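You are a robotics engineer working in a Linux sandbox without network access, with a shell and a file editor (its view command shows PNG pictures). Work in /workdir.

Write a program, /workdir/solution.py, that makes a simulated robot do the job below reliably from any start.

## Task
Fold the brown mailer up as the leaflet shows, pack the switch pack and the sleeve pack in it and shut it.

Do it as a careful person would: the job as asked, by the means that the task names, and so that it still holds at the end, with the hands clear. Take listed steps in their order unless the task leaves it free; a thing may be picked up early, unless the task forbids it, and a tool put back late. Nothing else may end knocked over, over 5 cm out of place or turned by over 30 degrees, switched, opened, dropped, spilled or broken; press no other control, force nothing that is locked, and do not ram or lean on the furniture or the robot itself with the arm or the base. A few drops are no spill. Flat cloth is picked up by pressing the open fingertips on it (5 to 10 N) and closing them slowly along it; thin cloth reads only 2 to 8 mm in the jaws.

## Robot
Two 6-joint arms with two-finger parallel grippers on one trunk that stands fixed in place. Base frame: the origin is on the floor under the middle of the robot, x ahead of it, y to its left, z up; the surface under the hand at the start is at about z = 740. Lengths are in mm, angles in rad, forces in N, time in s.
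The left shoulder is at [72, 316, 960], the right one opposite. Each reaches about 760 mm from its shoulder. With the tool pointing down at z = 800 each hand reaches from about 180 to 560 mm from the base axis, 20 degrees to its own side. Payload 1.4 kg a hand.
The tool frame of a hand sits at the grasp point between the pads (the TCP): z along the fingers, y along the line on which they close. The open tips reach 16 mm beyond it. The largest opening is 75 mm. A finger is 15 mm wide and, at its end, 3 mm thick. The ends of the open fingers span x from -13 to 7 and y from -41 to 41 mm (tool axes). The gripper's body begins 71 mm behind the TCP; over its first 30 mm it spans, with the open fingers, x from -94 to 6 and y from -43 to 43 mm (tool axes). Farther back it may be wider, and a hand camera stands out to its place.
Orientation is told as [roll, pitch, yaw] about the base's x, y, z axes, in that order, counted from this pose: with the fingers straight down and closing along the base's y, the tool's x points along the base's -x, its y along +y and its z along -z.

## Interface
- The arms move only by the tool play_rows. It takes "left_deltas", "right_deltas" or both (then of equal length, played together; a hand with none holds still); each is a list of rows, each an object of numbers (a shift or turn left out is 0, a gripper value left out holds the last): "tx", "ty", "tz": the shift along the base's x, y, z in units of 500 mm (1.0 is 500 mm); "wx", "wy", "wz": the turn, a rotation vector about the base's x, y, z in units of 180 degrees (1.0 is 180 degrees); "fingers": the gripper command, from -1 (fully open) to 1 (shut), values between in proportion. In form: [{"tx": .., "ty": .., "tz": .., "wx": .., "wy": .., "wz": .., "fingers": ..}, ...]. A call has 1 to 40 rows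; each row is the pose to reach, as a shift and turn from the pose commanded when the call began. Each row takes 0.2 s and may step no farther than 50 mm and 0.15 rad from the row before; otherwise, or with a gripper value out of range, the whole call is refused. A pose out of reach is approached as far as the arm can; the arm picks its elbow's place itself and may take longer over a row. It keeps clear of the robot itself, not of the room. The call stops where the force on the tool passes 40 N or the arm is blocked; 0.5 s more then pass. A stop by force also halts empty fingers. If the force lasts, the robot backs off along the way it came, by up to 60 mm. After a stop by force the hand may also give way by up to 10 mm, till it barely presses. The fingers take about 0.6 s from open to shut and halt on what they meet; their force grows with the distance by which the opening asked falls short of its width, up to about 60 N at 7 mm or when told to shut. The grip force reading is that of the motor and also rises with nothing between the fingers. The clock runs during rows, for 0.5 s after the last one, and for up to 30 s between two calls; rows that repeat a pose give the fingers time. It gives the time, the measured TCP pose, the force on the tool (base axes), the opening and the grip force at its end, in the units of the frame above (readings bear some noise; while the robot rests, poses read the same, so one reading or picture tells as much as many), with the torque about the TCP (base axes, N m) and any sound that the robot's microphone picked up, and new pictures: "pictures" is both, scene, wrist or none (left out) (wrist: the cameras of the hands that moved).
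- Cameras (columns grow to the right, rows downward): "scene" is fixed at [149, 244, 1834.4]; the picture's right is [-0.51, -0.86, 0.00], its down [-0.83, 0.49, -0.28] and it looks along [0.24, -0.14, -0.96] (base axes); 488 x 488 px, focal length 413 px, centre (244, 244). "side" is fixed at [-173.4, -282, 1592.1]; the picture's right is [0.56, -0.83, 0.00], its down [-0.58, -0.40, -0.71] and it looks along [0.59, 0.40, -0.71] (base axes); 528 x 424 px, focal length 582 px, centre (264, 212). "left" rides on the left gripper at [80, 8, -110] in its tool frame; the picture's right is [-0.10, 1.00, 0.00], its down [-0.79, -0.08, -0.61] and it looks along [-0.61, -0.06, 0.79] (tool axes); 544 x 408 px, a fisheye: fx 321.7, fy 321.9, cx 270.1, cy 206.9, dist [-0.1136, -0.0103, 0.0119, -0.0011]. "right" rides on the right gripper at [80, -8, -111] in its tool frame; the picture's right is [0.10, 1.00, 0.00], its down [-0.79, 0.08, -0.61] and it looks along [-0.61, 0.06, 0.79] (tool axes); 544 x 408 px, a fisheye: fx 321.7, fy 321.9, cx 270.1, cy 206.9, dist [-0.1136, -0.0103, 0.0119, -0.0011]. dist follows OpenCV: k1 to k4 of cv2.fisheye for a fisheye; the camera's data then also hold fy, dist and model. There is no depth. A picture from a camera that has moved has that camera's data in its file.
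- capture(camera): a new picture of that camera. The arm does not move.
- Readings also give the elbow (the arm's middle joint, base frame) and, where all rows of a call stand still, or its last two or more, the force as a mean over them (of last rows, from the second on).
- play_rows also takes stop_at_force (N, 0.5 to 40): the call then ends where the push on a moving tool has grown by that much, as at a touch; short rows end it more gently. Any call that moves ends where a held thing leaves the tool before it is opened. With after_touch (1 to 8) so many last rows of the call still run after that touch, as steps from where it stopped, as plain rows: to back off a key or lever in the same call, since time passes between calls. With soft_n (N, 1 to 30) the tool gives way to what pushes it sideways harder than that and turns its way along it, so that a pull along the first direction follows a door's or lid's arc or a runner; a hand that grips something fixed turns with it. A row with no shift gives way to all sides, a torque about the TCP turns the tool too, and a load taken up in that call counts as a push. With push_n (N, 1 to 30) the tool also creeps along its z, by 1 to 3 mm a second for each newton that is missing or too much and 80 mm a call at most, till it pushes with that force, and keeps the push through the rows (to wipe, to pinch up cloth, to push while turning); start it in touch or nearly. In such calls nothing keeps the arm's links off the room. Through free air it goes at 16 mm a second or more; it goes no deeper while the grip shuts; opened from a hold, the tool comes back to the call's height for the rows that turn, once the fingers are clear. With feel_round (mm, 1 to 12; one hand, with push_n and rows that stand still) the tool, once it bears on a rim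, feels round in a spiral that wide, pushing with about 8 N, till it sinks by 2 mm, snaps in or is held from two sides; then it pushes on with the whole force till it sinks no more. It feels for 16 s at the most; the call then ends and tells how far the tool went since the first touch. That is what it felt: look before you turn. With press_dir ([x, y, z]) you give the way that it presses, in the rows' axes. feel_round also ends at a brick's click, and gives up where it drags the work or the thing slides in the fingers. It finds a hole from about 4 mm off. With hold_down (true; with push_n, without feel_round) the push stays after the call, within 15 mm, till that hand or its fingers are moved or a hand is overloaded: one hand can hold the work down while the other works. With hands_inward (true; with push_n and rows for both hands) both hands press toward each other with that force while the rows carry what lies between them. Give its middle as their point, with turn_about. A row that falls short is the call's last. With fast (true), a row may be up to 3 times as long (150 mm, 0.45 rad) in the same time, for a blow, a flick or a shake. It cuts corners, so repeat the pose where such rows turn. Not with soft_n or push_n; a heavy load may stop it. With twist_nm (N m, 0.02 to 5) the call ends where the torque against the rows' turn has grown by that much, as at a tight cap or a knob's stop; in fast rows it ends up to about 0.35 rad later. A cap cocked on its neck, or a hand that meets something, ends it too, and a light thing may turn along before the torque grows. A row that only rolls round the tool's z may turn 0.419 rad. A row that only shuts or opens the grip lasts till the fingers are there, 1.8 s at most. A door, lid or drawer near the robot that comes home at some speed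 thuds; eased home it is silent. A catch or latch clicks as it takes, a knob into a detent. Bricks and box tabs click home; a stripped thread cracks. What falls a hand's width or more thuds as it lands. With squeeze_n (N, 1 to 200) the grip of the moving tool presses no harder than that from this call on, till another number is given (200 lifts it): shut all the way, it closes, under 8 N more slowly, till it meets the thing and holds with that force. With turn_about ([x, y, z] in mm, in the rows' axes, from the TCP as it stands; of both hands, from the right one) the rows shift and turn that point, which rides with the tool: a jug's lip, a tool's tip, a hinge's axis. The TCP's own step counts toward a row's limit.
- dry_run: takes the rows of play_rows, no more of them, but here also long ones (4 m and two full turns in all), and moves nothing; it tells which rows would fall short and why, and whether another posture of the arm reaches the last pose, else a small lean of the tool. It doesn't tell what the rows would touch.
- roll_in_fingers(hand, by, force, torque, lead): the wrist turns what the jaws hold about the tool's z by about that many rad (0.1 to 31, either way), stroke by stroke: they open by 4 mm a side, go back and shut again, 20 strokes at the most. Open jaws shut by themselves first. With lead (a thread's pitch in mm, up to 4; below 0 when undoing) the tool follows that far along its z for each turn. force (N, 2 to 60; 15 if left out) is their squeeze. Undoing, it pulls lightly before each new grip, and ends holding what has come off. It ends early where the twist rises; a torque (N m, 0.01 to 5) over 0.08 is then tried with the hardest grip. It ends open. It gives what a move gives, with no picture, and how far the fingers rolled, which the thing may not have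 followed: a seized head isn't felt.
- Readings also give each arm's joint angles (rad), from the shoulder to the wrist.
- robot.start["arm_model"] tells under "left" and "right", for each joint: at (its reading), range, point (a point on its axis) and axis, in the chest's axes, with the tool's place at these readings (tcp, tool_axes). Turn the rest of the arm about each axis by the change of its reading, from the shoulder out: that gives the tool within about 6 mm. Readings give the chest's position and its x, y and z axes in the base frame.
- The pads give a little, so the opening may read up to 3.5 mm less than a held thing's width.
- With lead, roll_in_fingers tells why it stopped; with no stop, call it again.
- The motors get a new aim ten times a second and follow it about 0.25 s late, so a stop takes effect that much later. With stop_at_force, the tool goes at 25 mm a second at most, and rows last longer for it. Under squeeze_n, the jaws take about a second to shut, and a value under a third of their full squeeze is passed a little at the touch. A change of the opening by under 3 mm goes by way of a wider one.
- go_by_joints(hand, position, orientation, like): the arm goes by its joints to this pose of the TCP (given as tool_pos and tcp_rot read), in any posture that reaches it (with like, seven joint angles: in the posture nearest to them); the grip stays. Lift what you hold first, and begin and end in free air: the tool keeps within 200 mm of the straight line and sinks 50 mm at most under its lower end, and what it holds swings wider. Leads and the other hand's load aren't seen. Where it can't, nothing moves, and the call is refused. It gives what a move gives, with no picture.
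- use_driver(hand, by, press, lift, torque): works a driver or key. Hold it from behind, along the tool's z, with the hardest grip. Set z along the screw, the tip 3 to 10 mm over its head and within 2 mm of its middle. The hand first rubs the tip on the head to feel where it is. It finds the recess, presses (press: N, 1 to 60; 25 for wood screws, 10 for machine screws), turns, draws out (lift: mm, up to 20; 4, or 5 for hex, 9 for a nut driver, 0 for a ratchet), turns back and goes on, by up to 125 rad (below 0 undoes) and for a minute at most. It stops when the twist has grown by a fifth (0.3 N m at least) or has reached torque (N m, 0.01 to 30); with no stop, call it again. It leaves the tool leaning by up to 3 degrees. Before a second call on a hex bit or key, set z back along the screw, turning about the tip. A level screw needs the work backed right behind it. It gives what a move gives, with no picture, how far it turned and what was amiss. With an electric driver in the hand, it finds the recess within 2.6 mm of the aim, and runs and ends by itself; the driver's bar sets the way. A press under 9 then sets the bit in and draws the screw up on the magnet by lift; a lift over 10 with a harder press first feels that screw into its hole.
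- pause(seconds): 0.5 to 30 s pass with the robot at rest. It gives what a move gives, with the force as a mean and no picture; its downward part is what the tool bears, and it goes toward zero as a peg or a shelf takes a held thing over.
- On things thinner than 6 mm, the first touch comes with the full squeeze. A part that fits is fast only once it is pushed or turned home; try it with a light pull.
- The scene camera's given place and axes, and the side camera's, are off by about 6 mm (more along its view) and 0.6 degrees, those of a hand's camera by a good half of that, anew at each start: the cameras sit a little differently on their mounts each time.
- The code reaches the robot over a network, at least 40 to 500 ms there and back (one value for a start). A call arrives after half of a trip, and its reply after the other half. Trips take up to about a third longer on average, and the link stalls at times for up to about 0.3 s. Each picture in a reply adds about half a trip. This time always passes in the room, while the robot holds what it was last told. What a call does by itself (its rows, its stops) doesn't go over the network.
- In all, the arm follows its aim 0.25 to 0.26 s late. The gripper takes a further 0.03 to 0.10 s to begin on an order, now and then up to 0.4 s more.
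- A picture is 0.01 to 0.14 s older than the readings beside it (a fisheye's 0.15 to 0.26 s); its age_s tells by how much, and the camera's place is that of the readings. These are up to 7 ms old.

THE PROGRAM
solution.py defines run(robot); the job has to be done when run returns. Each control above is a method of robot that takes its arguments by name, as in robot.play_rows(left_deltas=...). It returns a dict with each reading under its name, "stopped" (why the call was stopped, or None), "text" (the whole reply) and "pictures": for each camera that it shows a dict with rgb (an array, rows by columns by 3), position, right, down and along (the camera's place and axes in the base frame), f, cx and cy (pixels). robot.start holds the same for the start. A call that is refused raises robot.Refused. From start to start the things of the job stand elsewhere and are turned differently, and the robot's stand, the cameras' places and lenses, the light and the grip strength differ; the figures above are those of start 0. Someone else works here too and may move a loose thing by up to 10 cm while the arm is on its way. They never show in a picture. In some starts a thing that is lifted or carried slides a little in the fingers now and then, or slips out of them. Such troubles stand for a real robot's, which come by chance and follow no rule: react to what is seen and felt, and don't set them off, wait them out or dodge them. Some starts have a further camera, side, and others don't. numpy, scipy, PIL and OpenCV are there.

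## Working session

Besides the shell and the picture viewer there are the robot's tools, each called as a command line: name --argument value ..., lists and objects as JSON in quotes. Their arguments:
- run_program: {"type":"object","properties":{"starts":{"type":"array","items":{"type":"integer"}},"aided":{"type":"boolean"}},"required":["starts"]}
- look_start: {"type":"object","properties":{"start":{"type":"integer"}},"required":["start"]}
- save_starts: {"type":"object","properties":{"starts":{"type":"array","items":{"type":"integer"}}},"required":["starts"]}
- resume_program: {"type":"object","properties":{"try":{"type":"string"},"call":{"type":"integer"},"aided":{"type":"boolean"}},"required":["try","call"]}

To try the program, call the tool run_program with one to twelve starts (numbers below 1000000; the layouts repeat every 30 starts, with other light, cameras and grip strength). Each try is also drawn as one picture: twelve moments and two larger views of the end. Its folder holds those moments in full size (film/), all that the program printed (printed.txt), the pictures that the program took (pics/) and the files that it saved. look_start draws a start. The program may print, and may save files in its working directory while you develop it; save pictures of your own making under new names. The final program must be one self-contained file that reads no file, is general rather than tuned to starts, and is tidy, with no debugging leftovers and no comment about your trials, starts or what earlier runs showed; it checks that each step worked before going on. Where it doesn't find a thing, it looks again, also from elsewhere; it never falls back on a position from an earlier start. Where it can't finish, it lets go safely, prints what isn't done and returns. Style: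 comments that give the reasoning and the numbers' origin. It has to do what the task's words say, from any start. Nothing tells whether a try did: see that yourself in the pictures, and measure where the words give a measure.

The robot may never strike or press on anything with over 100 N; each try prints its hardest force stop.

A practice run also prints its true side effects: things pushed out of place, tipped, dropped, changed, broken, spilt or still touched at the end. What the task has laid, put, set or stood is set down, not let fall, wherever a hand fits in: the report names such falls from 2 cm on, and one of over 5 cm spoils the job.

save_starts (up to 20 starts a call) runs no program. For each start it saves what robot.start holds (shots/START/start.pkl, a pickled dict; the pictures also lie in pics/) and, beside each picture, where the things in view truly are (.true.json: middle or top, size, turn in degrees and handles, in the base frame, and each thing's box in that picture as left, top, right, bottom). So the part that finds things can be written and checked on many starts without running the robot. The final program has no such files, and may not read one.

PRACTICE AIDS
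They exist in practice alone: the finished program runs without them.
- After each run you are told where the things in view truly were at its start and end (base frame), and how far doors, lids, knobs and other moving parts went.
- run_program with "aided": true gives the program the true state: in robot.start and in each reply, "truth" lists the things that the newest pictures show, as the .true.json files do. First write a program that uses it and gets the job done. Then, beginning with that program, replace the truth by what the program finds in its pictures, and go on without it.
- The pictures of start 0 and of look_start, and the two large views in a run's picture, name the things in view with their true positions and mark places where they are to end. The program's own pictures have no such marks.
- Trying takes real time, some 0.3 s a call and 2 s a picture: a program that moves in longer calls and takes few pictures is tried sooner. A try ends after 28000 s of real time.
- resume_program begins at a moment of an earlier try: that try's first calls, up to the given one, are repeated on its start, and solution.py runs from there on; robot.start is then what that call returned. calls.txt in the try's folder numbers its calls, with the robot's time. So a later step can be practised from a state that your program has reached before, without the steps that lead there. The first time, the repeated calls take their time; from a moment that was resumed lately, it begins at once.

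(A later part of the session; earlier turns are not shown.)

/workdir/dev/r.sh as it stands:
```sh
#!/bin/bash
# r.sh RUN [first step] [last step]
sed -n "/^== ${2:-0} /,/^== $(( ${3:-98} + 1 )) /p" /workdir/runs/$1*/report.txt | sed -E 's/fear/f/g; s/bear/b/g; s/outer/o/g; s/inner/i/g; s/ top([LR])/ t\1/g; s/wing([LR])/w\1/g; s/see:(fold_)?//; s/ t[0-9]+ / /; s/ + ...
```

```bash
cd /workdir; cat src/e_bench.py src/f_setup.py
```

```text
def bench_at(x, y, heading):
    return pose(turn(Z, heading), (x, y, TABLE))


def poses_of(arm, stops):
    stops = [stop if isinstance(stop, dict) else {"to": stop} for stop in stops]
    return [(arm, stop["to"], stop.get("force", np.zeros(3))) for stop in stops if "to" in stop]


class Bench(Rig):
    """Seeing, holding and shifting the mailer. Most poses are given in the bench frame, which goes with the
    mailer: its origin is on the table under the middle of the floor, x points to the lid and y to the left.
    A place of the mailer is that frame's x, y and heading."""
    table = None
    measured = 0    # how many arms are calibrated
    unsure = ()     # the creases that the move under way may leave at any angle
    latched = ""    # the sides, L and R, whose tabs are home

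    def bench(self):
        return bench_at(*self.place())

    def place(self):
        return np.array([self.world["x"], self.world["y"], wrap(self.world["yaw"] + 90)])

    def put(self, point, R, at=TIP):
        return self.bench() @ hand_at(point, R, at)

    def along(self, *vector):
        return self.bench()[:3, :3] @ np.array(vector, float)

    # Seeing

    def track(self):
        """Look from above whether the mailer has been shifted, and follow it if so."""
        w, view = self.world, self.view("scene")
        score, x, y, yaw = find_mailer(view, w, 140, w["yaw"] + np.arange(-48, 49, 3))
        shifted_ = score > find_mailer(view, w, 4, [w["yaw"]])[0] + 0.05
        if shifted_:
            w.expect(x=(x, 6), y=(y, 6), yaw=(yaw, 3))
        if w.spread("yaw") > 2.5:
            w.fit([view], rounds=10)
        return shifted_

    def see(self, moved=1.0, doubt=(), cameras=HANDS, **beliefs):
        """Bring the mailer's place and creases up to date. It may have moved by so many mm; the beliefs say
        what the last move should have left, and the creases in doubt may be at any angle."""
        w = self.world
        held_fast = [part + tag for tag in self.latched for part in ("fear", "bear", "outer", "top", "inner")]
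        w.loosen(moved, **{name: 2.5 for name, F in w.panels().items() if name != "floor" and name not in held_fast
                           and w.spread(name) < 5 and apply(F, OUTLINES[name])[:, 2].max() > TABLE + 10})
        w.expect(**beliefs)
        # A shift seen from above may also be a flap that stands otherwise than believed, so both places are tried.
        unmoved = w.saved()
        priors = [unmoved] if (moved > 5 or w.spread("yaw") > 3.5) and self.track() else []
        views, results = [self.view(name) for name in cameras], []
        for prior in [w.saved()] + priors:
            w.restore(prior)
            results.append((self.explain(views, doubt), w.saved(), prior))
        share, fitted, prior = max(results, key=lambda result: result[0])
        w.restore(fitted if share > 0.35 else prior)
        if share <= 0.35:
            raise Trouble("the mailer does not look as it should")
        return share

    def explain(self, views, doubt):
        """Fit the model to these pictures, trying all shapes of the flaps in doubt."""
        w, before = self.world, self.world.saved()
        share = w.fit(views, rounds=10)
        for name in doubt:
            names, angles = [name], np.arange(-24, 125, 4.0)[:, None]
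            if name.startswith("outer"):
                names, angles = [part + name[-1] for part in ("outer", "top", "inner")], SIDE_SHAPES
            angles = np.r_[[[w[n] for n in names]], angles]
            scores = w.scan(views, names, angles)
            # Each degree from the belief has to be paid for with 3 mm2; an ear that stands out gives 600 and more.
            scores[1:] -= 60 + 3 * abs(angles[1:] - angles[0]).max(1)
            if scores.argmax():
                w.restore(before)
                w.expect(**{n: (angle, 8) for n, angle in zip(names, angles[scores.argmax()])})
                before = w.saved()
                share = w.fit(views, rounds=10)
        return share

    def watch(self, *arms, opening=75, level=False):
        """Free hands go to where their cameras look into the mailer from their side, or level across its top."""
        x, y, height, yaw, lean = (-15, 150, 32, 88, 40) if level else (-25, 180, 170, 75, 26)
        for arm in arms:
            self.release(arm)
            *middle, heading = self.place()
            self.travel(arm, bench_at(*middle, np.clip(heading, -12, 12))
                        @ hand_at((x, arm.sign * y, height), aim(-arm.sign * yaw, lean)), opening)

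    def rest(self, *arms):
        for arm in arms:
            self.release(arm)
            self.travel(arm, hand_at((290, arm.sign * 410, 920), aim(arm.sign * 15, 15)), 75)

    # Taking hold and letting go

    def approach(self, arm, task, target, opening, back=(0, 0, -50)):
        """Bring the hand to `back` (tool axes) short of target(). Unless the other hand holds the mailer,
        someone may shift it meanwhile, and then the hand follows it."""
        self.release(arm)
        for _ in range(3):
            self.travel(arm, target() @ pose(None, back), opening)
            if self.other(arm).task or not self.track():
                break
            self.see(3)
        arm.task, arm.way_out = task, (opening, back)

    def release(self, *arms):
        """Take the force off, open the jaws and draw back the way the hand came."""
        for arm in arms:
            if arm.task:
                (opening, back), arm.task = arm.way_out, None
                ways = [arm.goal @ pose(None, back), shifted(arm.goal, 40 * Z), arm.goal]
                self.move(arm, {}, dict(open=opening, rows=1 + 2 * (abs(opening - arm.opening) > 3)),
                          max(ways, key=lambda T: min(arm.room(T), -0.03)), speed=70, squeeze_n=200)

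    def pinch(self, arm, least=0.6):
        """Shut the jaws on card. One thickness reads 1 to 3 mm, since the pads give."""
        self.move(arm, dict(open=0, rows=5))
        if not least < arm.opening < least + 6:
            raise Trouble(f"the {arm.hand} hand's jaws read {arm.opening} mm on the {arm.task}")

    def press_pose(self, point, R, opening):
        return self.put(point, R, low_corner(R, opening))

    def flap_pose(self, arm):
        return max((self.press_pose((0, arm.sign * 163, 3), aim(-arm.sign * yaw, 35), 75) for yaw in (90, 70, 50, 30)),
                   key=lambda T: min(arm.room(T), 0.3))

    def hold_flap(self, arm):
        """Pin the blank by the flat side flap, with both fingertips so that it can't turn."""
        if arm.task != "side flap":
            self.approach(arm, "side flap", lambda: self.flap_pose(arm), 75, (0, 0, -32))
            self.move(arm, self.flap_pose(arm), dict(force=-18 * Z), speed=40)

    def front_pose(self, arm, angle=None):
        w = self.world
        fold = w.panels(front=w["front"] if angle is None else angle)["front"] @ inv(w.panels(front=90)["front"])
        return fold @ self.put((-56.5, arm.sign * 38, 30), aim(-arm.sign * 90, 42))

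    def hold_front(self, arm, angle):
        """Pinch the front wall from above, set it to this angle and press it down."""
        if arm.task != "front wall":
            self.approach(arm, "front wall", lambda: self.front_pose(arm), 30, (0, 0, -60))
            self.move(arm, self.front_pose(arm), speed=50)
            self.pinch(arm)
        self.move(arm, dict(to=self.front_pose(arm, angle), force=-9 * Z, rows=4))
        self.world.expect(front=(angle, 4))

    def side_pose(self, arm):
        return self.put((-18, arm.sign * 90, 30), aim(0, 37))

    def side_hold(self, arm):
        return [(arm, self.side_pose(arm), -10 * Z)]

    def hold_side(self, arm, force=8):
        """Pinch the finished side wall (10 mm thick) from above and press it down."""
        if arm.task != "side wall":
            self.approach(arm, "side wall", lambda: self.side_pose(arm), 32, (-26, 0, -51))
            self.move(arm, self.side_pose(arm), speed=60)
            self.pinch(arm, 6)
        self.move(arm, dict(force=-force * Z))

    # Shifting the mailer

    def crowding(self, card):
        """A function of the bench frame: what these points of the mailer would lack of 12 mm from other things."""
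        card = apply(inv(self.bench()), card[::2])
        tree = cKDTree(np.concatenate([[(0, 0, 0)], *(p for name, p in self.things.items() if name != "leaflet")]))

        def lack(G):
            points = apply(G, card)
            gaps = self.table.leaflet_gap(points), tree.query(points, distance_upper_bound=12)[0].min()
            return sum(max(0, 12 - gap) for gap in gaps) + max(0, self.table.edge + 75 - G[0, 3])
        return lack

    def bring(self, wish, poses, shapes=(), by=None):
        """The wrists turn little, so each step wants the mailer in a place of its own. Find the place nearest to
        the wish where these hand poses have room, and the mailer too, also in the shapes that it will take;
        then shift it there: with one hand on a finished side wall, else by dragging."""
        B, things = self.bench(), np.concatenate([[(0, 0, 0)], *self.things.values()])
        crowding = self.crowding(np.concatenate([self.card(), *shapes]))

        def lack(place, most=np.inf):
            G = bench_at(*place)
            total = 6 * crowding(G)
            for arm, T, force in poses:
                if total < most:
                    T = G @ inv(B) @ T
                    room, free = arm.room(T), arm.clearance(T, {30}, things, 0)
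                    if room > -1 and force.any():
                        free = min(free, mount_gap(chain(arm.hand, arm.command(T, force))))
                    total += 600 * max(0, 0.06 - room) + 4 * max(0, 10 - free)
            return total
        steps = np.array(list(itertools.product(range(-100, 41, 10), range(-60, 61, 15), range(-12, 13, 3))))
        distances, least, goal = np.linalg.norm(steps * (0.4, 0.5, 2), axis=1), np.inf, None
        for k in distances.argsort():
            if distances[k] >= least:
                break
            cost = distances[k] + lack(wish + steps[k], least - distances[k])
            if cost < least:
                least, goal = cost, wish + steps[k]
        for k in range(16):
            off = goal - self.place()
            if np.hypot(*off[:2]) < 22 and abs(wrap(off[2])) < 5 and lack(self.place()) <= lack(goal) + 20 + 10 * k:
                return
            self.slide(by, goal) if by else self.drag(goal)
        raise Trouble("the mailer can't be brought to where the hands reach it")

    def slide(self, arm, goal):
        """Shift the box by its side wall, with the other hand out of the way of the lid."""
        other = self.other(arm)
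        if other.task or abs(wrap(goal[2] - self.place()[2])) > 15:
            self.rest(other)
        self.hold_side(arm, 1)
        B = self.bench()
        self.move(arm, *[dict(to=between(B, bench_at(*goal), s) @ inv(B) @ arm.goal, force=-Z)
                         for s in np.linspace(0, 1, 7)[1:]], dict(force=-8 * Z))
        self.world.expect(x=(goal[0], 6), y=(goal[1], 6), yaw=(goal[2] - 90, 3))
        self.see(cameras=("scene", arm.hand))

    def next_place(self, goal):
        """Where one stroke is to take the blank: up to 25 degrees and 45 mm on, clear of the other things."""
        now, crowding = self.place(), self.crowding(self.card())

        def middle(place):      # of the whole blank, which turns in the least room about this point
            return apply(bench_at(*place), 44 * X)[:2]
        ahead, turning, options = middle(goal) - middle(now), wrap(goal[2] - now[2]), []
        for share, dx, dy in itertools.product((1, 0.5, 0), (0, -8, -20, -40, -70), (0, -20, 20, -50, 50)):
            step = ahead / max(1, np.linalg.norm(ahead) / 45) + (dx, dy)
            step /= max(1, np.linalg.norm(step) / 45)
            part = share * np.clip(turning, -25, 25)
            place = np.r_[middle(now) + step - middle((0, 0, now[2] + part)), now[2] + part]
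            options.append((np.linalg.norm(ahead - step) / 2 + 3 * abs(turning - part)
                            + 3 * sum(crowding(bench_at(*p)) for p in (place, (now + place) / 2)), tuple(place)))
        return min(options)[1]

    def stroke(self, arm, place):
        """Where this hand presses on flat card and how far it goes to take the blank to that place.
        Card grips the table as well as it grips the finger, so it follows by only 0.6 of the stroke."""
        g, F, D, card = arm.sign, self.world.panels(), bench_at(*place) @ inv(self.bench()), self.card()
        raised = card[card[:, 2] > TABLE + 10]
        standing, later = (np.concatenate([[(0, 0, 0)], p, *self.things.values()]) for p in (raised, apply(D, raised)))
        spots = [apply(F[NAMES[panel_at(np.array([s * u, v]))]], (s * u, v, HALF)) for s in (1, -1)
                 for u, v in ((178, 0), (125, 0), (25, 240), (90, 185), (90, -85), (40, 0))]
        for p in sorted(spots, key=lambda p: -g * (p + apply(D, p))[1]):
            way = (apply(D, p) - p) / 0.6
            start = p + Z - way * min(0.2, 20 / (np.linalg.norm(way) + 1))
            bearing = deg(np.arctan2(p[1] - 300 * g, p[0] - 60))
            if p[2] < TABLE + 7 and min(start[0], start[0] + way[0]) > self.table.edge + 20:
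                for R in (aim(-g * 60, 20, g * 10), aim(bearing, 30), aim(bearing, 50), aim(-g * 80, 5, g * 10)):
                    T = hand_at(start, R)
                    if all(arm.room(P) > 0.08 and arm.clearance(P, {0}, near, 0) > 8
                           for P, near in ((T, standing), (shifted(T, 22 * Z), standing), (shifted(T, way), later),
                                           (shifted(T, way) @ pose(None, -60 * Z), later))):
                        return T, way
        raise Trouble(f"the {arm.hand} hand reaches no flat part of the blank")

    def drag(self, goal):
        """One stroke with a shut fingertip of each hand."""
        arms = self.left, self.right
        self.release(*arms)
        place = self.next_place(goal)
        strokes = {arm: self.stroke(arm, place) for arm in arms}
        for arm in sorted(arms, key=lambda arm: -np.linalg.norm(self.other(arm).tip() - strokes[arm][0][:3, 3])):
            self.travel(arm, shifted(strokes[arm][0], 22 * Z), 0)
        if self.track():
            return
        plans = {}
        for arm, (T, way) in strokes.items():
            force = 3.3 * way / (np.linalg.norm(way) + 1) - 5 * Z     # friction is about 0.7
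            plans[arm] = arm.line(dict(to=T, speed=35), dict(force=-5 * Z), dict(force=force),
                                  dict(to=shifted(T, way), force=force, rows=10), dict(force=force, rows=2),
                                  dict(force=-3 * Z, rows=2), dict(to=shifted(T, way) @ pose(None, -60 * Z), speed=150))
            arm.task, arm.way_out = "blank", (0, (0, 0, -40))
        self.play(plans)
        self.left.task = self.right.task = None
        self.see(x=(place[0], 12), y=(place[1], 12), yaw=(place[2] - 90, 5))

    # Steps and their failure

    def attempt(self, what, step, *args):
        """Do a step. Each step starts from what is seen and raises Trouble unless it sees or feels that it worked."""
        for tries in range(4):
            try:
                if tries:
                    self.recover()
                self.unsure = ()
                return step(*args)
            except (Trouble, self.robot.Refused) as trouble:
                print(f"{what}: {trouble}")
        raise Trouble(what)

    def recover(self):
        """Let go, stand back and look at everything anew."""
        arms = sorted(self.arms.values(), key=lambda arm: np.linalg.norm(arm.force))
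        self.release(*arms)
        if self.measured < len(arms):
            return
        self.watch(*arms)
        self.world.loosen(**{name: 5 for name in ("front", "back", "lid") if self.world[name] > 20})
        self.see(8, doubt=self.unsure)


class Setup(Bench):
    """Finding the things, and measuring the arms against the flat blank."""

    def stand_back(self, *arms):
        """The arms fold up and swing outwards as far as is safe, where they hide least from the scene camera."""
        for arm in arms:
            self.release(arm)
            poses = [pose(turn(Z, arm.sign * yaw), (60, arm.sign * 300, 975)) @ hand_at(195 * X, aim(0, 8))
                     for yaw in range(80, 0, -10)]
            points = self.obstacles(arm)
            self.travel(arm, max(poses, key=lambda T: min(arm.clearance(T, {75}, points), 20)), 75)

    def note_table(self, view):
        """Furniture may stand beyond the table's ends, so the arms stay within 5 cm of them."""
        self.table = Table(view)
        self.things = {"leaflet": self.table.leaflet, "tray": self.table.tray}
        for arm, end in zip((self.right, self.left), self.table.ends):
            arm.bound = max(arm.bound, min(abs(end), 620) + 50)

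    def survey(self):
        w = self.world
        w.expect(x=(430, 15), y=(30, 15))       # only the middle of the search, which covers all that the arms reach
        self.note_table(self.view("scene"))
        self.stand_back(self.left, self.right)
        for camera in self.fixed:
            view = self.view(camera)
            score, x, y, yaw = find_mailer(view, w, 300, np.arange(-180, 180, 3.0))
            if score > 0.5:
                w.expect(x=(x, 15), y=(y, 15), yaw=(yaw, 4))
                w.fit([view], rounds=10)
                self.overview = [view]
                return self.note_things()
        raise Trouble("the flat mailer is not to be seen")

    def note_things(self):
        """Read the table and the packs from the survey's picture, with the camera's place as it is now known."""
        view = self.overview[0]
        view.T = self.world.camera(view)
        self.note_table(view)
        self.packs = {}
        for name in PACKS:
            self.note_pack(name, find_pack(view, name, (450, 0), 620))

    def note_pack(self, name, T):
        self.packs[name] = T
        self.things.pop(name, None)
        if T is not None:
            half = PACKS[name][0] / 2
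            self.things[name] = apply(T, lattice(-half, half, 10))

    def seat_camera(self, arm, view):
        """Find how the hand's camera sits on its mount from where it sees the two open fingertips."""
        mount = self.given_mount[arm.hand]
        tips = finger_tips(view, mount, 75)
        if tips is None:
            return False
        model = [(5, s * 38.5, 15.5) for s in (1, -1)]
        fit = optimize.least_squares(lambda d: (view.project(mount @ pose(None, d), model) - tips).ravel(), np.zeros(3))
        if abs(fit.fun).max() > 2 or abs(fit.x).max() > 16:
            return False
        self.world.mount[arm.hand] = mount @ pose(None, fit.x)
        return True

    def viewpoint(self, arm, back, height, yaw, lean, spin):
        """A pose over the middle of the blank, leaning more or standing farther back where it must."""
        g, middle, points = arm.sign, apply(self.bench(), 45 * X), self.obstacles(arm)
        away = middle - (60, 300 * g, TABLE)
        bearing = deg(np.arctan2(away[1], away[0]))
        poses = [hand_at(middle - (back + farther) * unit(away) + height * Z, aim(bearing + g * yaw, lean + more, g * spin))
                 for farther in (0, 25, -25, 50, -50, 80, -80, 120) for more in range(0, 31, 6)]
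        return next((T for T in poses if arm.room(T) > 0.2 and arm.clearance(T, {75}, points) > 35), arm.goal)

    def calibrate(self, arm):
        """The joints read up to 4 degrees wrong, which is some 3 cm at the fingers. The blank's outline is known,
        so pictures of it from six postures give these errors, to about half a millimetre at the fingers."""
        w, seated, good = self.world, False, 0
        postures = ((-20, 90, 0, 25, 0), (0, 60, -50, 40, 30), (30, 70, 0, 10, 70), (-40, 60, 0, 45, 0),
                    (20, 60, 45, 35, -50), (60, 50, 0, 0, -75))
        for posture in postures * 2:
            self.travel(arm, self.viewpoint(arm, *posture), 0 if seated else 75)
            self.track()
            view, before = self.view(arm.hand), w.saved()
            seated = seated or self.seat_camera(arm, view)
            if seated and w.fit([view], rounds=12) > 0.7:
                good += 1
            else:
                w.restore(before)
            arm.goal = arm.now()
            if good == len(postures):
                self.measured += 1
                self.note_things()
                return self.rest(arm)
        raise Trouble(f"the {arm.hand} hand's camera does not make out the blank")
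```

```bash
cd /workdir; cat src/g_packs.py src/c_x_things.py; cat dev/dbg.py; cat dev/v.py | head -70
```

```text
class Packer(Setup):
    """Handling the two packs."""

    def locate(self, name):
        """Find a pack on the table: from above, then with the arms out of the way, then with the hands' cameras."""
        def search(camera):
            self.note_pack(name, find_pack(self.view(camera), name, (450, 0), 620))
            return self.packs[name] is not None
        if search("scene"):
            return
        self.stand_back(self.left, self.right)
        if search("scene"):
            return
        for arm in self.arms.values():
            self.travel(arm, hand_at((330, arm.sign * 400, 960), aim(arm.sign * 15, 5)), 75)
            if search(arm.hand):
                return
        raise Trouble(f"the {name} is not to be seen")

    def grasps(self, arm, name, P, plain=False):
        """The tool poses, best first, that take a pack at P across its width with the tips 4 mm over the table.
        Only a plain one, upright at the middle, fits into the box."""
        height = PACKS[name][0][2]
        card = self.card()
        points = np.concatenate([[(0, 0, 0)], card[card[:, 2] > TABLE + 6],
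                                 *(p for other, p in self.things.items() if other != name)])
        kinds = itertools.product((8, 0, 20, 30, 40, -12, -25), (0, 9, -9), (0, -30, 30))
        for lean, tilt, along in sorted(kinds, key=lambda k: abs(k[0] - 8) + 2 * abs(k[1]) + abs(k[2]) / 2)[:2 if plain else None]:
            poses = [P @ pose(turn(Z, flip)) @ hand_at((along, 0, 4 + abs(tilt) / 2 - height / 2), turn(X, tilt) @ aim(0, lean))
                     for flip in (0, 180)]
            for T in sorted(poses, key=lambda T: -arm.room(T)):
                if min(arm.room(T), arm.room(shifted(T, 45 * Z))) > 0.07 and arm.clearance(T, {75}, points, 0) > 4:
                    yield T

    def grasp(self, arm, name, plain=False):
        return next(self.grasps(arm, name, self.packs[name], plain), None)

    def carrier(self, name):
        """The arm on the pack's side."""
        if self.packs[name] is None:
            self.locate(name)
        return self.left if self.packs[name][1, 3] > self.world["y"] else self.right

    def pick(self, arm, name, plain=False):
        """Hover over the pack till its own camera sees it where it was thought to be, then take it and lift it."""
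        size = PACKS[name][0]
        self.release(arm)
        for _ in range(4):
            believed, T = self.packs[name], self.grasp(arm, name, plain)
            if T is None:
                raise Trouble(f"the {arm.hand} hand can't take the {name} as it lies")
            self.travel(arm, shifted(T, 45 * Z), 75)
            seen = find_pack(self.view(arm.hand), name, believed[:3, 3], 30)
            if seen is None:
                self.locate(name)
                continue
            self.note_pack(name, seen)
            if np.linalg.norm(seen[:3, 3] - believed[:3, 3]) < 12 and abs(seen[:3, 0] @ believed[:3, 0]) > 0.98:
                break
        else:
            raise Trouble(f"the {name} is not where it seems to be")
        T = seen @ pose(turn(Z, 180 * (seen[:3, 0] @ believed[:3, 0] < 0))) @ inv(believed) @ T
        arm.task, arm.way_out = name, (75, T[2, :3] * 45)
        self.move(arm, shifted(T, 24 * Z), speed=60)
        self.settle(arm, within=3)
        self.move(arm, T, speed=50)
        # 15 N holds a pack many times over and doesn't crush it.
        self.move(arm, dict(open=0, rows=6), squeeze_n=15)
        self.check_grip(arm, name)
        self.note_pack(name, None)
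        arm.load = inv(T) @ seen, size / 2
        self.move(arm, shifted(T, 25 * Z))

    @staticmethod
    def check_grip(arm, name):
        if abs(arm.opening - PACKS[name][0][1]) > 6:
            raise Trouble(f"the {name} is not in the {arm.hand} hand")

    def set_down(self, arm, name, T, out):
        """Lower the pack till it bears on something, open only a little, and rise by `out`."""
        self.move(arm, shifted(T, 12 * Z))
        self.settle(arm, within=2)
        self.move(arm, T, dict(force=-2 * Z), speed=40)
        self.check_grip(arm, name)
        arm.load, arm.way_out = None, (PACKS[name][0][1] + 8, T[:3, :3].T @ out)
        self.move(arm, dict(open=arm.way_out[0], force=-Z, rows=3), squeeze_n=200)
        self.release(arm)

    def in_the_way(self, name, P):
        """By how much a pack at P is nearer than 315 mm to where the mailer is folded: the side flaps reach
        223 mm, and the fingers work beyond them."""
        middle = min(400, self.table.near / self.table.back[0] - 290), 10
        half = PACKS[name][0] / 2
        return 315 - np.linalg.norm(apply(P, lattice(-half, half, 30))[:, :2] - middle, axis=1).min()

    def parking(self, arm, name):
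        """The tool pose that lays the carried pack aside, on the bare table, where a plain grasp can take it."""
        (seat, half), table = arm.load, self.table
        tree, here = cKDTree(np.concatenate([self.card(), *self.things.values()])), arm.goal @ seat
        places = [pose(turn(Z, yaw), (x, arm.sign * y, TABLE + half[2]))
                  for x in np.arange(table.edge + 60, 560, 25) for y in range(280, 480, 15) for yaw in range(0, 360, 20)]
        for P in sorted(places, key=lambda P: 4 * max(0, self.in_the_way(name, P) + 35) - 20 * P[:3, 0] @ here[:3, 0]
                        + np.linalg.norm(P[:3, 3] - here[:3, 3]) / 4):
            points = apply(P, lattice(-half, half, 30))
            if (points[:, 0].min() > table.edge + 25 and table.ends[0] + 25 < points[:, 1].min()
                    and points[:, 1].max() < table.ends[1] - 25 and tree.query(points)[0].min() > 30
                    and min(arm.room(shifted(P, h * Z) @ inv(seat)) for h in (0, 45)) > 0.1
                    and arm.clearance(shifted(P, 9 * Z) @ inv(seat), {75}, tree.data, 0) > 4
                    and any(arm.room(T) > 0.2 for T in self.grasps(arm, name, P, True))):
                return P @ inv(seat)
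        return shifted(arm.goal, -25 * Z)

    def lay_aside(self, name):
        """Move a pack that lies in the way of the folding, or where no plain grasp can take it."""
        arm = self.carrier(name)
        if self.grasp(arm, name, True) is not None and (self.latched or self.in_the_way(name, self.packs[name]) < 0):
            return
        try:
            self.pick(arm, name)
            T, seat = self.parking(arm, name), arm.load[0]
            self.travel(arm, shifted(T, 25 * Z))
            self.set_down(arm, name, T, 45 * Z)
        finally:
            arm.load = None
        self.note_pack(name, T @ seat)
        self.rest(arm)

    def box_pose(self, arm, level, lean=8):
        return self.put((-1, 0, level + 5), aim(-arm.sign * 90, lean))

    def pack(self, name, level):
        """Lay a pack into the box, on this level. The box is first turned by 48 degrees towards the carrying arm,
        so that the wrist clears the open lid."""
        self.lay_aside(name)
        arm = self.carrier(name)
        holder, above = self.other(arm), (88 - level) * Z
        self.bring((400, 0, arm.sign * 48), self.side_hold(holder)
                   + poses_of(arm, [shifted(self.box_pose(arm, level), k * above) for k in (0, 1)]), by=holder)
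        self.rest(holder)
        self.watch(arm)
        self.see(3, cameras=("scene", arm.hand))
        try:
            self.pick(arm, name, True)
            lean = deg(np.arcsin(np.hypot(*arm.goal[:2, 2])))
            for _ in range(3):
                self.travel(arm, shifted(self.box_pose(arm, level, lean), above + self.along(-10, 0, 0)))
                if not self.track():
                    break
            self.check_grip(arm, name)
            self.set_down(arm, name, self.box_pose(arm, level, lean), above + self.along(-8, 0, 0))
        finally:
            arm.load = None
        self.watch(arm)
        self.see(3, cameras=("scene", arm.hand))


# Each pack: its size, the mix of log colours that brings out its ink, and what full ink gives in that mix.
GREEN, BLUE, RED = np.array([(-0.5, 1, -0.5), (-0.5, -0.5, 1), (1, -1, 0)])
PACKS = {"switch pack": (np.array([115, 54, 18.0]), BLUE, 0.3), "sleeve pack": (np.array([105, 46, 17.0]), GREEN, 0.12)}


def tint(view, xs, ys, z):
    """A plan of the log colours less those of the green bench top, which takes out the light and the colour cast."""
    colour, seen = view.plan(xs, ys, z)
    light = np.log(colour + 8)
    if seen.sum() < 50:
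        return 0 * light, seen
    green = light @ GREEN
    return (light - np.median(light[seen & (green >= np.percentile(green[seen], 55))], 0)) * seen[..., None], seen


def square(centre, reach, cell):
    return [c + np.arange(-reach, reach + 0.1, cell) for c in centre[:2]]


def best_match(images, patterns):
    """The best sum of the images' correlations with their patterns, and the cell under the patterns' middle."""
    total = sum(cv2.matchTemplate(im.astype(np.float32), p.astype(np.float32), cv2.TM_CCORR)
                for im, p in zip(images, patterns))
    _, score, _, (col, row) = cv2.minMaxLoc(total)
    return score, row + len(patterns[0]) // 2, col + len(patterns[0]) // 2


def find_mailer(view, world, reach, yaws):
    """Where the mailer's shape, folded as believed, best covers the brown in a picture from above:
    how well (1 is fully), x, y and yaw."""
    cell, half, M, eye = 4.0, 340, world.ground(), view.T[:3, 3]
    xs, ys = square(M[:3, 3], reach + half, cell)
    light, seen = tint(view, xs, ys, TABLE)
    # Card is redder than the bench by about 0.4, the orange tray by about 0.9.
    card = np.clip((0.25 - abs(light @ RED - 0.45)) * 12, -1, 1) * seen
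    outlines = [apply(inv(M) @ F, [(*p, 0) for p in PANELS[name][3]]) for name, F in world.panels().items()]
    best = (-1,)
    for yaw in yaws:
        shape = np.zeros((int(2 * half / cell) + 1,) * 2, np.float32)
        for outline in outlines:
            ray = apply(pose(turn(Z, yaw), M[:3, 3]), outline) - eye
            shadow = eye + ray * (TABLE - eye[2]) / ray[:, 2:] - M[:3, 3]
            cv2.fillPoly(shape, [np.round((shadow[:, 1::-1] + half) / cell).astype(np.int32)], 1)
        ring = cv2.dilate(shape, np.ones((9, 9), np.uint8)) - shape
        score, row, col = best_match([card, card.clip(0)], [shape / shape.sum(), -ring / shape.sum()])
        best = max(best, (score, xs[row], ys[col], yaw))
    return best


def find_pack(view, name, centre, reach, under=TABLE):
    """The pose of a pack that lies on the level `under` within reach of centre, or None.
    Its top is inked, with a white label along one half."""
    (length, width, height), mix, full = PACKS[name]
    yaws = np.arange(0, 360, 10.0)
    for cell in (3.0, 1.5):
        xs, ys = square(centre, max(reach + 75, 150), cell)
        light, _ = tint(view, xs, ys, under + height)
        near = abs(xs - centre[0]) <= reach + 75
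        light, xs, ys = light[near][:, near], xs[near], ys[near]
        images = np.clip(light @ mix / full, 0, 1), np.clip(light.min(2) / 0.35, 0, 1)
        best = (-1,)
        for yaw in yaws:
            a, b, _ = np.moveaxis(mesh(*square((0, 0), 75, cell), 0) @ turn(Z, yaw), 2, 0)
            outside = np.maximum(abs(a) - length / 2, abs(b) - width / 2)
            label = (abs(a) < 0.455 * length) & (abs(b + 0.19 * width) < 0.24 * width)
            inked, ring = (outside < 0) & ~label, (outside > 2) & (outside < 14)
            inked, label, ring = (mask / mask.sum() for mask in (inked, label, ring))
            score, row, col = best_match(images, (inked - (label + ring) / 2, (label - ring) / 2))
            best = max(best, (score, xs[row], ys[col], yaw))
        # A white strip with no ink round it scores 0.5 at the most.
        if best[0] < 0.55:
            return None
        centre, reach, yaws = best[1:3], 9, best[3] + np.arange(-8, 9, 2.0)
    return pose(turn(Z, best[3]), (*centre, under + height / 2))


class Table:
    """What a picture from above shows of the table: its front edge, the leaflet, the tray and the bare top."""

    def __init__(self, view):
        self.cell = 5.0
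        self.xs, self.ys = np.arange(100, 1000, self.cell), np.arange(-750, 750, self.cell)
        light, seen = tint(view, self.xs, self.ys, TABLE)
        light = cv2.blur(light, (3, 3))
        places = mesh(self.xs, self.ys, TABLE)

        def biggest(mask, least):
            blobs = ndimage.label(ndimage.binary_opening(ndimage.binary_fill_holes(mask), np.ones((least, least))))[0]
            return (blobs > 0) & (blobs == np.bincount(blobs[blobs > 0], minlength=1).argmax())
        # The table stands square to the robot. Its edges are where the count of cells with the top's colour,
        # less those with another, is greatest. Card may overhang, so it counts for neither.
        top = (light @ GREEN > -0.045) & (abs(light @ RED) < 0.12) & (light.mean(2) < 0.4)
        vote = np.where(top, 1, -1) * (seen & (light @ RED < 0.2))
        self.edge = self.xs[vote[self.xs < 550][:, abs(self.ys) < 380].sum(1).cumsum().argmin()]
        count = vote[abs(self.xs - self.edge - 130) < 110].sum(0).cumsum()
        self.ends = self.ys[[count[:len(count) // 2].argmin(), count.argmax()]]
        self.leaflet = self._tent(places[biggest((light.min(2) > 0.3) & (light @ GREEN < -0.05) & (places[..., 0] > 520)
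                                                 & (abs(places[..., 1]) < 400), 3)])
        tray = biggest(light @ RED > 0.65, 5)
        self.tray = places[::2, ::2][tray[::2, ::2]] + 28 * Z

    def leaflet_gap(self, points):
        """How far these points stay in front of the leaflet."""
        return (self.near + 0.27 * (points[:, 2] - TABLE) - points @ self.back).min()

    def _tent(self, white):
        """Points on the leaflet, a tent of 280 mm height: its foot is the long near side of the white patch."""
        self.back, self.near = X, self.edge + 400
        if len(white) < 300:
            return np.zeros((0, 3))
        white = white[white[:, 0] < white[:, 0].min() + 130]
        hull = white[cv2.convexHull(white[:, :2].astype(np.float32), returnPoints=False)[:, 0]]
        backs = [turn(Z, a) @ X for a in range(-25, 26)]
        back = max(backs, key=lambda d: (white @ d < (hull @ d).min() + 14).sum())
        along, near = np.cross(Z, back), (hull @ back).min()
        self.back, self.near = back, near
        foot = white[white @ back < near + 30] @ along
        # It leans back by more than the 15 degrees that are allowed for.
        return np.array([(near + 0.27 * h + depth) * back + a * along + (TABLE + h) * Z
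                         for k, a in enumerate(np.linspace(foot.min(), foot.max(), 23)) for h in range(0, 281, 14)
                         for depth in (range(0, 150, 20) if k % 22 == 0 else (0,))])

import pickle, os, traceback, glob, copy
np.set_printoptions(precision=1, suppress=True, linewidth=200)
SHORT={"front wall":"front","back wall":"back","lid":"lid","tuck flap":"tuck"}
for _a,_b in (("left","L"),("right","R")):
    for _c,_d in (("front ear","fear"),("back ear","bear"),("lid wing","wing"),("outer wall","outer"),("wall top","top"),("inner wall","inner")): SHORT[_a+" "+_c]=_d+_b
class Logged:
    def __init__(s, robot):
        s._r = robot; s.start = robot.start; s.Refused = robot.Refused; s.n=0; s.truth={}; s.t=0
    def __getattr__(s, n):
        if n.startswith("_"): raise AttributeError(n)
        f = getattr(s._r, n)
        def g(**k):
            r = f(**k); s.n+=1; s.t=r.get("t",s.t)
            for l in r["text"].split("\n"):
                if l and not l.startswith(('t:','left_','right_','chest','truth','taken','stops so')) and 'joints allow' not in l and n!="capture": print("   #",s.n,l[:160])
            if r.get("pictures"):
                for t in r.get("truth",[]):
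                    if t["name"][13:] in SHORT: s.truth[SHORT[t["name"][13:]]]=t["now"]
                    if t["name"]=="brown mailer": s.truth["M"]=(*t["centre"],t["yaw"],t["tilt"])
                    if t["name"].endswith("pack"): s.__dict__.setdefault("packs",{})[t["name"]]=t
            return r
        return g
class Dev:
    shots=0
    def view(s,name):
        v=super().view(name); s.__dict__.setdefault("fresh",[]).append(v); return v
    def _send(s,steps,options):
        q0={a:a.q.copy() for a in steps[0]}
        try: return super()._send(steps,options)
        finally:
            for a in steps[0]:
                g=s.world.true_joints(a.hand,a.goal); n=s.world.true_joints(a.hand,a.now())
                if g is None or n is None: continue
                f=lambda v:" ".join("%6.2f"%x for x in v)
                open("joints.txt","a").write("%3d %s %2d | mv %s | strain %s | lag %s | short %s | F %s | felt %s | miss %s | q %s\n"%(s.robot.n,a.hand[0],len(steps),f(deg(a.q-q0[a])),f(deg(a.strain())),f(a.lag),f(deg(g-n)),f(a.force),f(a.felt),f(a.miss()),f(a.q)))
    def report(s,tag,*a):
        w=s.world; tr=s.robot.truth; last=s.__dict__.setdefault('last',{}); new=[k for k in sorted(tr) if k!="M" and (abs(tr[k]-last.get(k,0))>2.5 or tag.startswith("see") and abs(tr[k]-w[k])>4)]
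        line="%d t%d %s %s | %.0f,%.0f,%.0f"%(s.robot.n,s.robot.t,tag," ".join("%.2f"%x if isinstance(x,float) else str(x) for x in a),*s.place())
        if "M" in tr: M=tr["M"]; line+=" e(%.0f,%.0f,%.0f)%s"%(w["x"]-M[0],w["y"]-M[1],wrap(w["yaw"]-M[3])," tilt%d"%M[4] if M[4]>2 else "")
        line+=" "+" ".join("%s=%.0f%s"%(k,tr[k],"/%.0f"%w[k] if tag.startswith("see") and abs(tr[k]-w[k])>2 else "") for k in new)
        for n,t in s.robot.__dict__.pop("packs",{}).items():
            c=np.array(t["centre"])
            if np.linalg.norm(c-last.get(n,0))>4 and (tag.startswith("see") or "down" in tag) and not (last.get(n+"in") and np.linalg.norm(c[:2]-s.place()[:2])<30):
                line+=" %s%s,%d"%(n[:2],ii(c),t["tilt"]); last[n]=c; last[n+"in"]=np.linalg.norm(c[:2]-s.place()[:2])<30
        open("report.txt","a").write(line+"\n"); last.update({k:tr[k] for k in new})
        vs=[]
        for v in s.__dict__.get("fresh",[]):
            u=copy.copy(v); u.soft=None; u.rgb=cv2.imencode(".jpg",u.rgb,[1,96,7,0x111111])[1]; u.hidden=cv2.imencode(".png",u.hidden)[1]; vs.append(u.__dict__)
        pickle.dump(dict(n=s.robot.n,tag=tag,views=vs,world=dict(w.__dict__),truth=dict(tr),arms={h:(a.now(),a.opening,a.q) for h,a in s.arms.items()},full={h:{k:v for k,v in a.__dict__.items() if k!="world"} for h,a in s.arms.items()},st={k:getattr(s,k,None) for k in ("latched","unsure","packs")}),open("shots.pkl","ab"))
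        s.fresh=[]; s.robot.truth={}
    def see(s,*a,**k):
        sh="FAIL"
        try: sh=super().see(*a,**k); return sh
        finally: s.report("see:"+caller(),sh)
    def track(s):
        r=super().track()
        if r and caller()!="see": s.report("MOVED:"+caller())
        return r
    def snap(s,tag,arm):
        if "truth" in s.robot.start or PEEK:
            for c in ("side" if "side" in s.fixed else "scene",arm.hand): s.view(c)
        s.report(tag,arm.tag,ii(apply(inv(s.bench()),arm.tip())),"m"+ii(arm.miss()@s.bench()[:3,:3]),"op%.1f"%arm.opening)
    def move(s,arm,*a,**k):
        super().move(arm,*a,**k); s.mover=arm.hand
        if caller() in SNAP: s.snap(caller(),arm)
    def wait(s,t):
        s.snap("top",s.arms[s.mover]); super().wait(t)
    def attempt(s,what,step,*args):
        done=s.__dict__.setdefault("finished",[])
        if what in done: return
        if len(done)>=UPTO: raise Trouble("upto")
        open("report.txt","a").write("== %d %s\n"%(len(done),what))
        try: super().attempt(what,step,*args)
        finally:
            if s.__dict__.get("fresh"): s.report("see:end")
        done.append(what); s.check("s%d"%len(done))
    def check(s,tag):
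        st={k:v for k,v in s.__dict__.items() if k not in("robot","world","arms","left","right","views","overview","fresh","table")}; st["tab"]=s.table.__dict__
        d=dict(st=st,world=s.world.__dict__,arms={h:{k:v for k,v in a.__dict__.items() if k!="world"} for h,a in s.arms.items()},overview=[v.__dict__ for v in s.__dict__.get("overview",[])])
        r=s.robot.pause(seconds=0.5); d["n"]=s.robot.n; d["tag"]=tag; d["key"]=np.r_[r["t"],r["left_tool_pos"],r["right_tool_pos"]]
        pickle.dump(d,open("ck_%s.pkl"%tag,"wb")); open("report.txt","a").write("ck %d t%d\n"%(s.robot.n,s.robot.t))
        open("/workdir/dev/ck.txt","a").write(" ".join(map(str,d["key"]))+" "+os.path.abspath("ck_%s.pkl"%tag)+"\n")
        if not QUIET: print("CHECKPOINT",tag,"call",s.robot.n)
QUIET=True; SNAP={"latch","tuck_in"}; UPTO=99; PEEK=False
import builtins,sys
def print(*a,**k):
    line=" ".join(map(str,a)); open("report.txt","a").write("!! "+line[:200]+"\n")
    if line.startswith(("Not done","The mailer")): builtins.print(line[:60])
def ii(v): return "("+",".join("%d"%round(x) for x in v)+")"
def caller(): return sys._getframe(2).f_code.co_name
def run(robot):
    s,tag=begin(robot,Folder)
    try: s.work()
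    except Exception: print(traceback.format_exc()[-200:]); raise
def restore(robot,run,n):
    """state as reported at call n of that run"""
    d=glob.glob("/workdir/runs/"+run)[0]; k=[int(l.split()[1]) for l in open(d+"/report.txt") if l.startswith("ck ")]
    s,_=begin(robot,Folder,d+"/ck_s%d.pkl"%(int(open(d+"/report.txt").read().split("== ")[1].split()[0])+sum(c<=n for c in k))); f=open(d+"/shots.pkl","rb")
    while True:
        r=pickle.load(f)
        if r["n"]==n: break
    s.world.__dict__.update(r["world"]); s.robot.n=n; s.__dict__.update(r.get("st",{}))
    for h,a in s.arms.items():
        if "full" in r: a.__dict__.update(r["full"][h])
        else: a.told=read_pose(robot.start,h); a.goal=a.now(); a.task=None
    return s
def tell(s,tag,arm,*names):
    s.view(arm.hand); s.view("side" if "side" in s.fixed else "scene"); tr=dict(s.robot.truth)
    builtins.print(s.robot.n,tag,ii(apply(inv(s.bench()),arm.tip())),"op%.1f"%arm.opening,*["%.1f"%tr.get(k,np.nan) for k in names]); s.report(tag); return tr
def begin(robot,cls,given=None):
    robot=Logged(robot); C=type("D",(Dev,cls),{}); r=robot.start
    if r["t"]==0: return C(robot),None
    key=np.r_[r["t"],r["left_tool_pos"],r["right_tool_pos"]]
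    e,_,f=min((np.abs(np.array(l.split()[:7],float)-key).sum(),-i,l.split()[7]) for i,l in enumerate(open("/workdir/dev/ck.txt")))
    f=given or f; d=pickle.load(open(f,"rb")); print("resumed",f,"mismatch %.1f"%e)
    s=C.__new__(C); s.things={}; s.__dict__.update(d["st"]); s.robot=robot; robot.n=d["n"]; s.world=World(); s.world.__dict__.update(d["world"]); s.arms={}
    for h in HANDS:
        a=Arm.__new__(Arm); a.__dict__.update(d["arms"][h]); a.world=s.world; a.read(r); s.arms[h]=a
    s.table=Table.__new__(Table); s.table.__dict__.update(s.tab); s.left,s.right=s.arms.values(); s.overview=[]
    for v in d["overview"]: u=View.__new__(View); u.__dict__.update(v); s.overview.append(u)
    return s,d["tag"]
"""v.py RUN cols scale [crop=x0,y0,x1,y1] [m] tag:cam ...  -> dev/a.png ; m = overlay model"""
import sys,pickle; sys.path.insert(0,'/workdir/dev')
from q import *
def shots(run):
    f=open(glob.glob('/workdir/runs/%s*'%run)[0]+'/shots.pkl','rb'); out=[]
    while True:
        try: out.append(pickle.load(f))
        except EOFError: return out
def mkview(d):
    v=View.__new__(View); v.__dict__.update(d)
    if v.rgb.ndim<3: v.rgb=cv2.imdecode(v.rgb,1); v.hidden=cv2.imdecode(v.hidden,0)
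    v.soft=cv2.GaussianBlur(v.rgb.astype(np.float32),(0,0),0.7); return v
def mkworld(s):
    w=World(); w.__dict__.update({k:(v.copy() if hasattr(v,'copy') else v) for k,v in s['world'].items()}); return w
def paint(v,w,sc,crop=None,model=True,label=""):
    im=cv2.resize(v.rgb[...,::-1],None,fx=sc,fy=sc,interpolation=cv2.INTER_CUBIC if sc>1 else cv2.INTER_AREA)
    if model:
        F=w.panels()
        for n in NAMES:
            o=np.array(PANELS[n][3],float); o=np.concatenate([np.linspace(a,b,6) for a,b in zip(o,np.roll(o,-1,0))])
            cv2.polylines(im,[((v.project(v.T,apply(F[n],np.c_[o,np.zeros(len(o))]))+.5)*sc*8).astype(np.int32)],True,(0,255,255),1,cv2.LINE_AA,3)
    if crop is None and v.name not in HANDS:
        c=v.project(v.T,apply(w.floor(),(0,30,40))); r=210*v.f[0]/np.linalg.norm(v.T[:3,3]-w.floor()[:3,3])
        k=408/(2*r); im=cv2.warpAffine(im,np.array([[k,0,(272-c[0]*k)*sc],[0,k,(204-c[1]*k)*sc]]),(int(544*sc),int(408*sc)),flags=cv2.INTER_CUBIC)
    elif crop: im=im[int(crop[1]*sc):int(crop[3]*sc),int(crop[0]*sc):int(crop[2]*sc)].copy()
    cv2.putText(im,label,(3,12),0,0.45,(255,255,255),1,cv2.LINE_AA); return im
def sheet(ims,cols):
    h,w=max(i.shape[0] for i in ims),max(i.shape[1] for i in ims); S=np.zeros((h*-(-len(ims)//cols),w*cols,3),np.uint8)
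    for k,i in enumerate(ims): S[k//cols*h:k//cols*h+i.shape[0],k%cols*w:k%cols*w+i.shape[1]]=i
    cv2.imwrite('/workdir/dev/a.png',S)
if __name__=="__main__":
    S=shots(sys.argv[1]); crop=None; model=False; ims=[]
    for a in sys.argv[4:]:
        if a=="m": model=not model
        elif a.startswith("crop="): crop=eval(a[5:] or "None")
        else:
            t,c=a.split(":"); s,d=[(s,d) for s in S if t in (s['tag'],str(s['n'])) for d in s['views'] if d['name'].startswith(c)][-1]
            ims.append(paint(mkview(d),mkworld(s),float(sys.argv[3]),crop,model,a))
    sheet(ims,int(sys.argv[2]))
```

```bash
cd /workdir; for s in 0 8 35 42 61; do bash dev/r.sh 077_start$s 17 18 | grep -v '^==\|^ck\|tuck_in R' | cut -c1-140; echo; done; cd dev; python3 v.py 077_start19 3 0.9 m 436:l 436:r 449:s m 453:s 456:s 459:s 453:l 456:l 459:l
```

```text
422 slide 0.86 427,-11,-2 e(2,3,1) iR=93 tL=87
427 crease_lid 0.84 427,-12,-2 e(1,2,1) 
432 top L (-32,8,73) m(-2,7,-9) op0.0 427,-12,-2 e(-1,-2,1) back=91 lid=85 tuck=58
439 crease_lid 0.69 427,-8,-3 e(-1,2,0) lid=53 tuck=56/61
456 tuck_in L (-20,5,118) m(-3,0,-1) op60.1 427,-8,-3 e(-1,2,0) tuck=112
459 tuck_in L (-33,3,75) m(-4,-2,-5) op43.9 427,-8,-3 e(-1,2,0) lid=73 tuck=105
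462 tuck_in L (-38,8,76) m(2,3,-5) op56.0 427,-8,-3 e(-1,2,0) lid=78 tuck=100
467 top L (-39,7,67) m(2,2,-2) op55.9 427,-8,-3 e(-1,2,1) lid=91 tuck=88
474 shut_lid 0.68 429,-7,-3 e(1,3,1) 
!! The mailer is folded, packed and shut.

422 crease_lid 0.76 409,-2,-0 e(3,-5,-0) iL=90/94
427 top L (-31,8,77) m(-2,8,-5) op0.2 409,-2,-0 e(-1,-10,-0) back=91 lid=84
434 crease_lid 0.87 412,3,-0 e(2,-5,-0) iL=90/94 lid=52 tuck=59
454 tuck_in L (-20,0,120) m(-2,-5,-1) op60.1 412,3,-0 e(2,-5,-0) tuck=117
457 tuck_in L (-32,-1,78) m(-2,-6,0) op43.8 412,3,-0 e(2,-6,-0) lid=71 tuck=111
460 tuck_in L (-38,6,77) m(4,1,-2) op56.1 412,3,-0 e(2,-6,-0) lid=78 tuck=99
465 top L (-38,7,70) m(5,2,2) op55.5 412,3,-0 e(2,-6,-0) lid=91 tuck=88
472 shut_lid 0.83 413,3,-1 e(3,-5,-1) iL=90/94
!! The mailer is folded, packed and shut.

478 slide 0.71 426,1,-2 e(-12,9,1) 
483 crease_lid 0.86 425,1,-2 e(-13,9,1) 
488 top L (-33,8,73) m(-3,8,-9) op0.0 425,1,-2 e(-15,4,2) back=91 lid=85 tL=88
495 crease_lid 0.74 425,5,-3 e(-15,8,1) lid=53
512 tuck_in L (-21,2,117) m(-4,-3,-3) op60.2 425,5,-3 e(-14,8,1) tuck=112
515 tuck_in L (-35,1,76) m(-6,-4,-4) op44.0 425,5,-3 e(-14,8,1) lid=72 tuck=103
518 tuck_in L (-40,7,76) m(0,2,-4) op56.1 425,5,-3 e(-14,8,1) lid=78 tuck=100
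523 top L (-41,7,67) m(1,3,-3) op55.6 425,5,-3 e(-13,8,1) lid=91 tuck=88
530 shut_lid 0.69 426,6,-3 e(-12,9,1) 
!! The mailer is folded, packed and shut.

441 slide 0.79 428,1,-6 e(-6,10,1) 
446 crease_lid 0.76 427,-0,-6 e(-7,9,1) tR=87
451 top L (-35,4,74) m(-5,4,-8) op0.0 427,-0,-6 e(-8,8,2) back=91 lid=84 tuck=55
458 crease_lid 0.73 428,3,-7 e(-8,11,1) lid=53
476 tuck_in L (-22,3,120) m(-3,-2,-1) op60.0 428,3,-7 e(-7,11,1) tuck=114
479 tuck_in L (-37,0,75) m(-6,-5,-2) op44.1 428,3,-7 e(-6,11,1) lid=73 tuck=104
482 tuck_in L (-42,6,75) m(1,1,-3) op56.1 428,3,-7 e(-6,10,1) lid=79 tuck=99
487 top L (-43,5,67) m(1,1,0) op55.9 428,3,-7 e(-6,10,1) lid=91 tuck=88
494 shut_lid 0.75 428,3,-7 e(-7,11,1) 
!! The mailer is folded, packed and shut.

477 slide 0.84 425,-12,-3 e(8,0,0) iL=89/94 tR=90/86
482 crease_lid 0.83 424,-12,-3 e(6,0,-0) iL=89/94
487 top L (-34,10,73) m(-4,10,-9) op0.0 424,-12,-3 e(3,-7,-0) back=91 lid=85 tuck=57
494 crease_lid 0.80 428,-5,-3 e(7,0,0) iL=89/94 lid=53
511 tuck_in L (-21,6,119) m(-2,1,-1) op59.9 428,-5,-3 e(3,0,0) tuck=108
514 tuck_in L (-34,3,75) m(-3,-2,-3) op43.7 428,-5,-3 e(3,0,0) lid=74 tuck=102
517 tuck_in L (-43,10,73) m(0,5,-5) op55.9 428,-5,-3 e(3,0,0) lid=81 tuck=98
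522 top L (-43,10,68) m(1,5,1) op55.2 428,-5,-3 e(3,0,0) lid=91 tuck=88
529 shut_lid 0.73 432,-5,-3 e(7,1,-0) iL=90/94
!! The mailer is folded, packed and shut.
```

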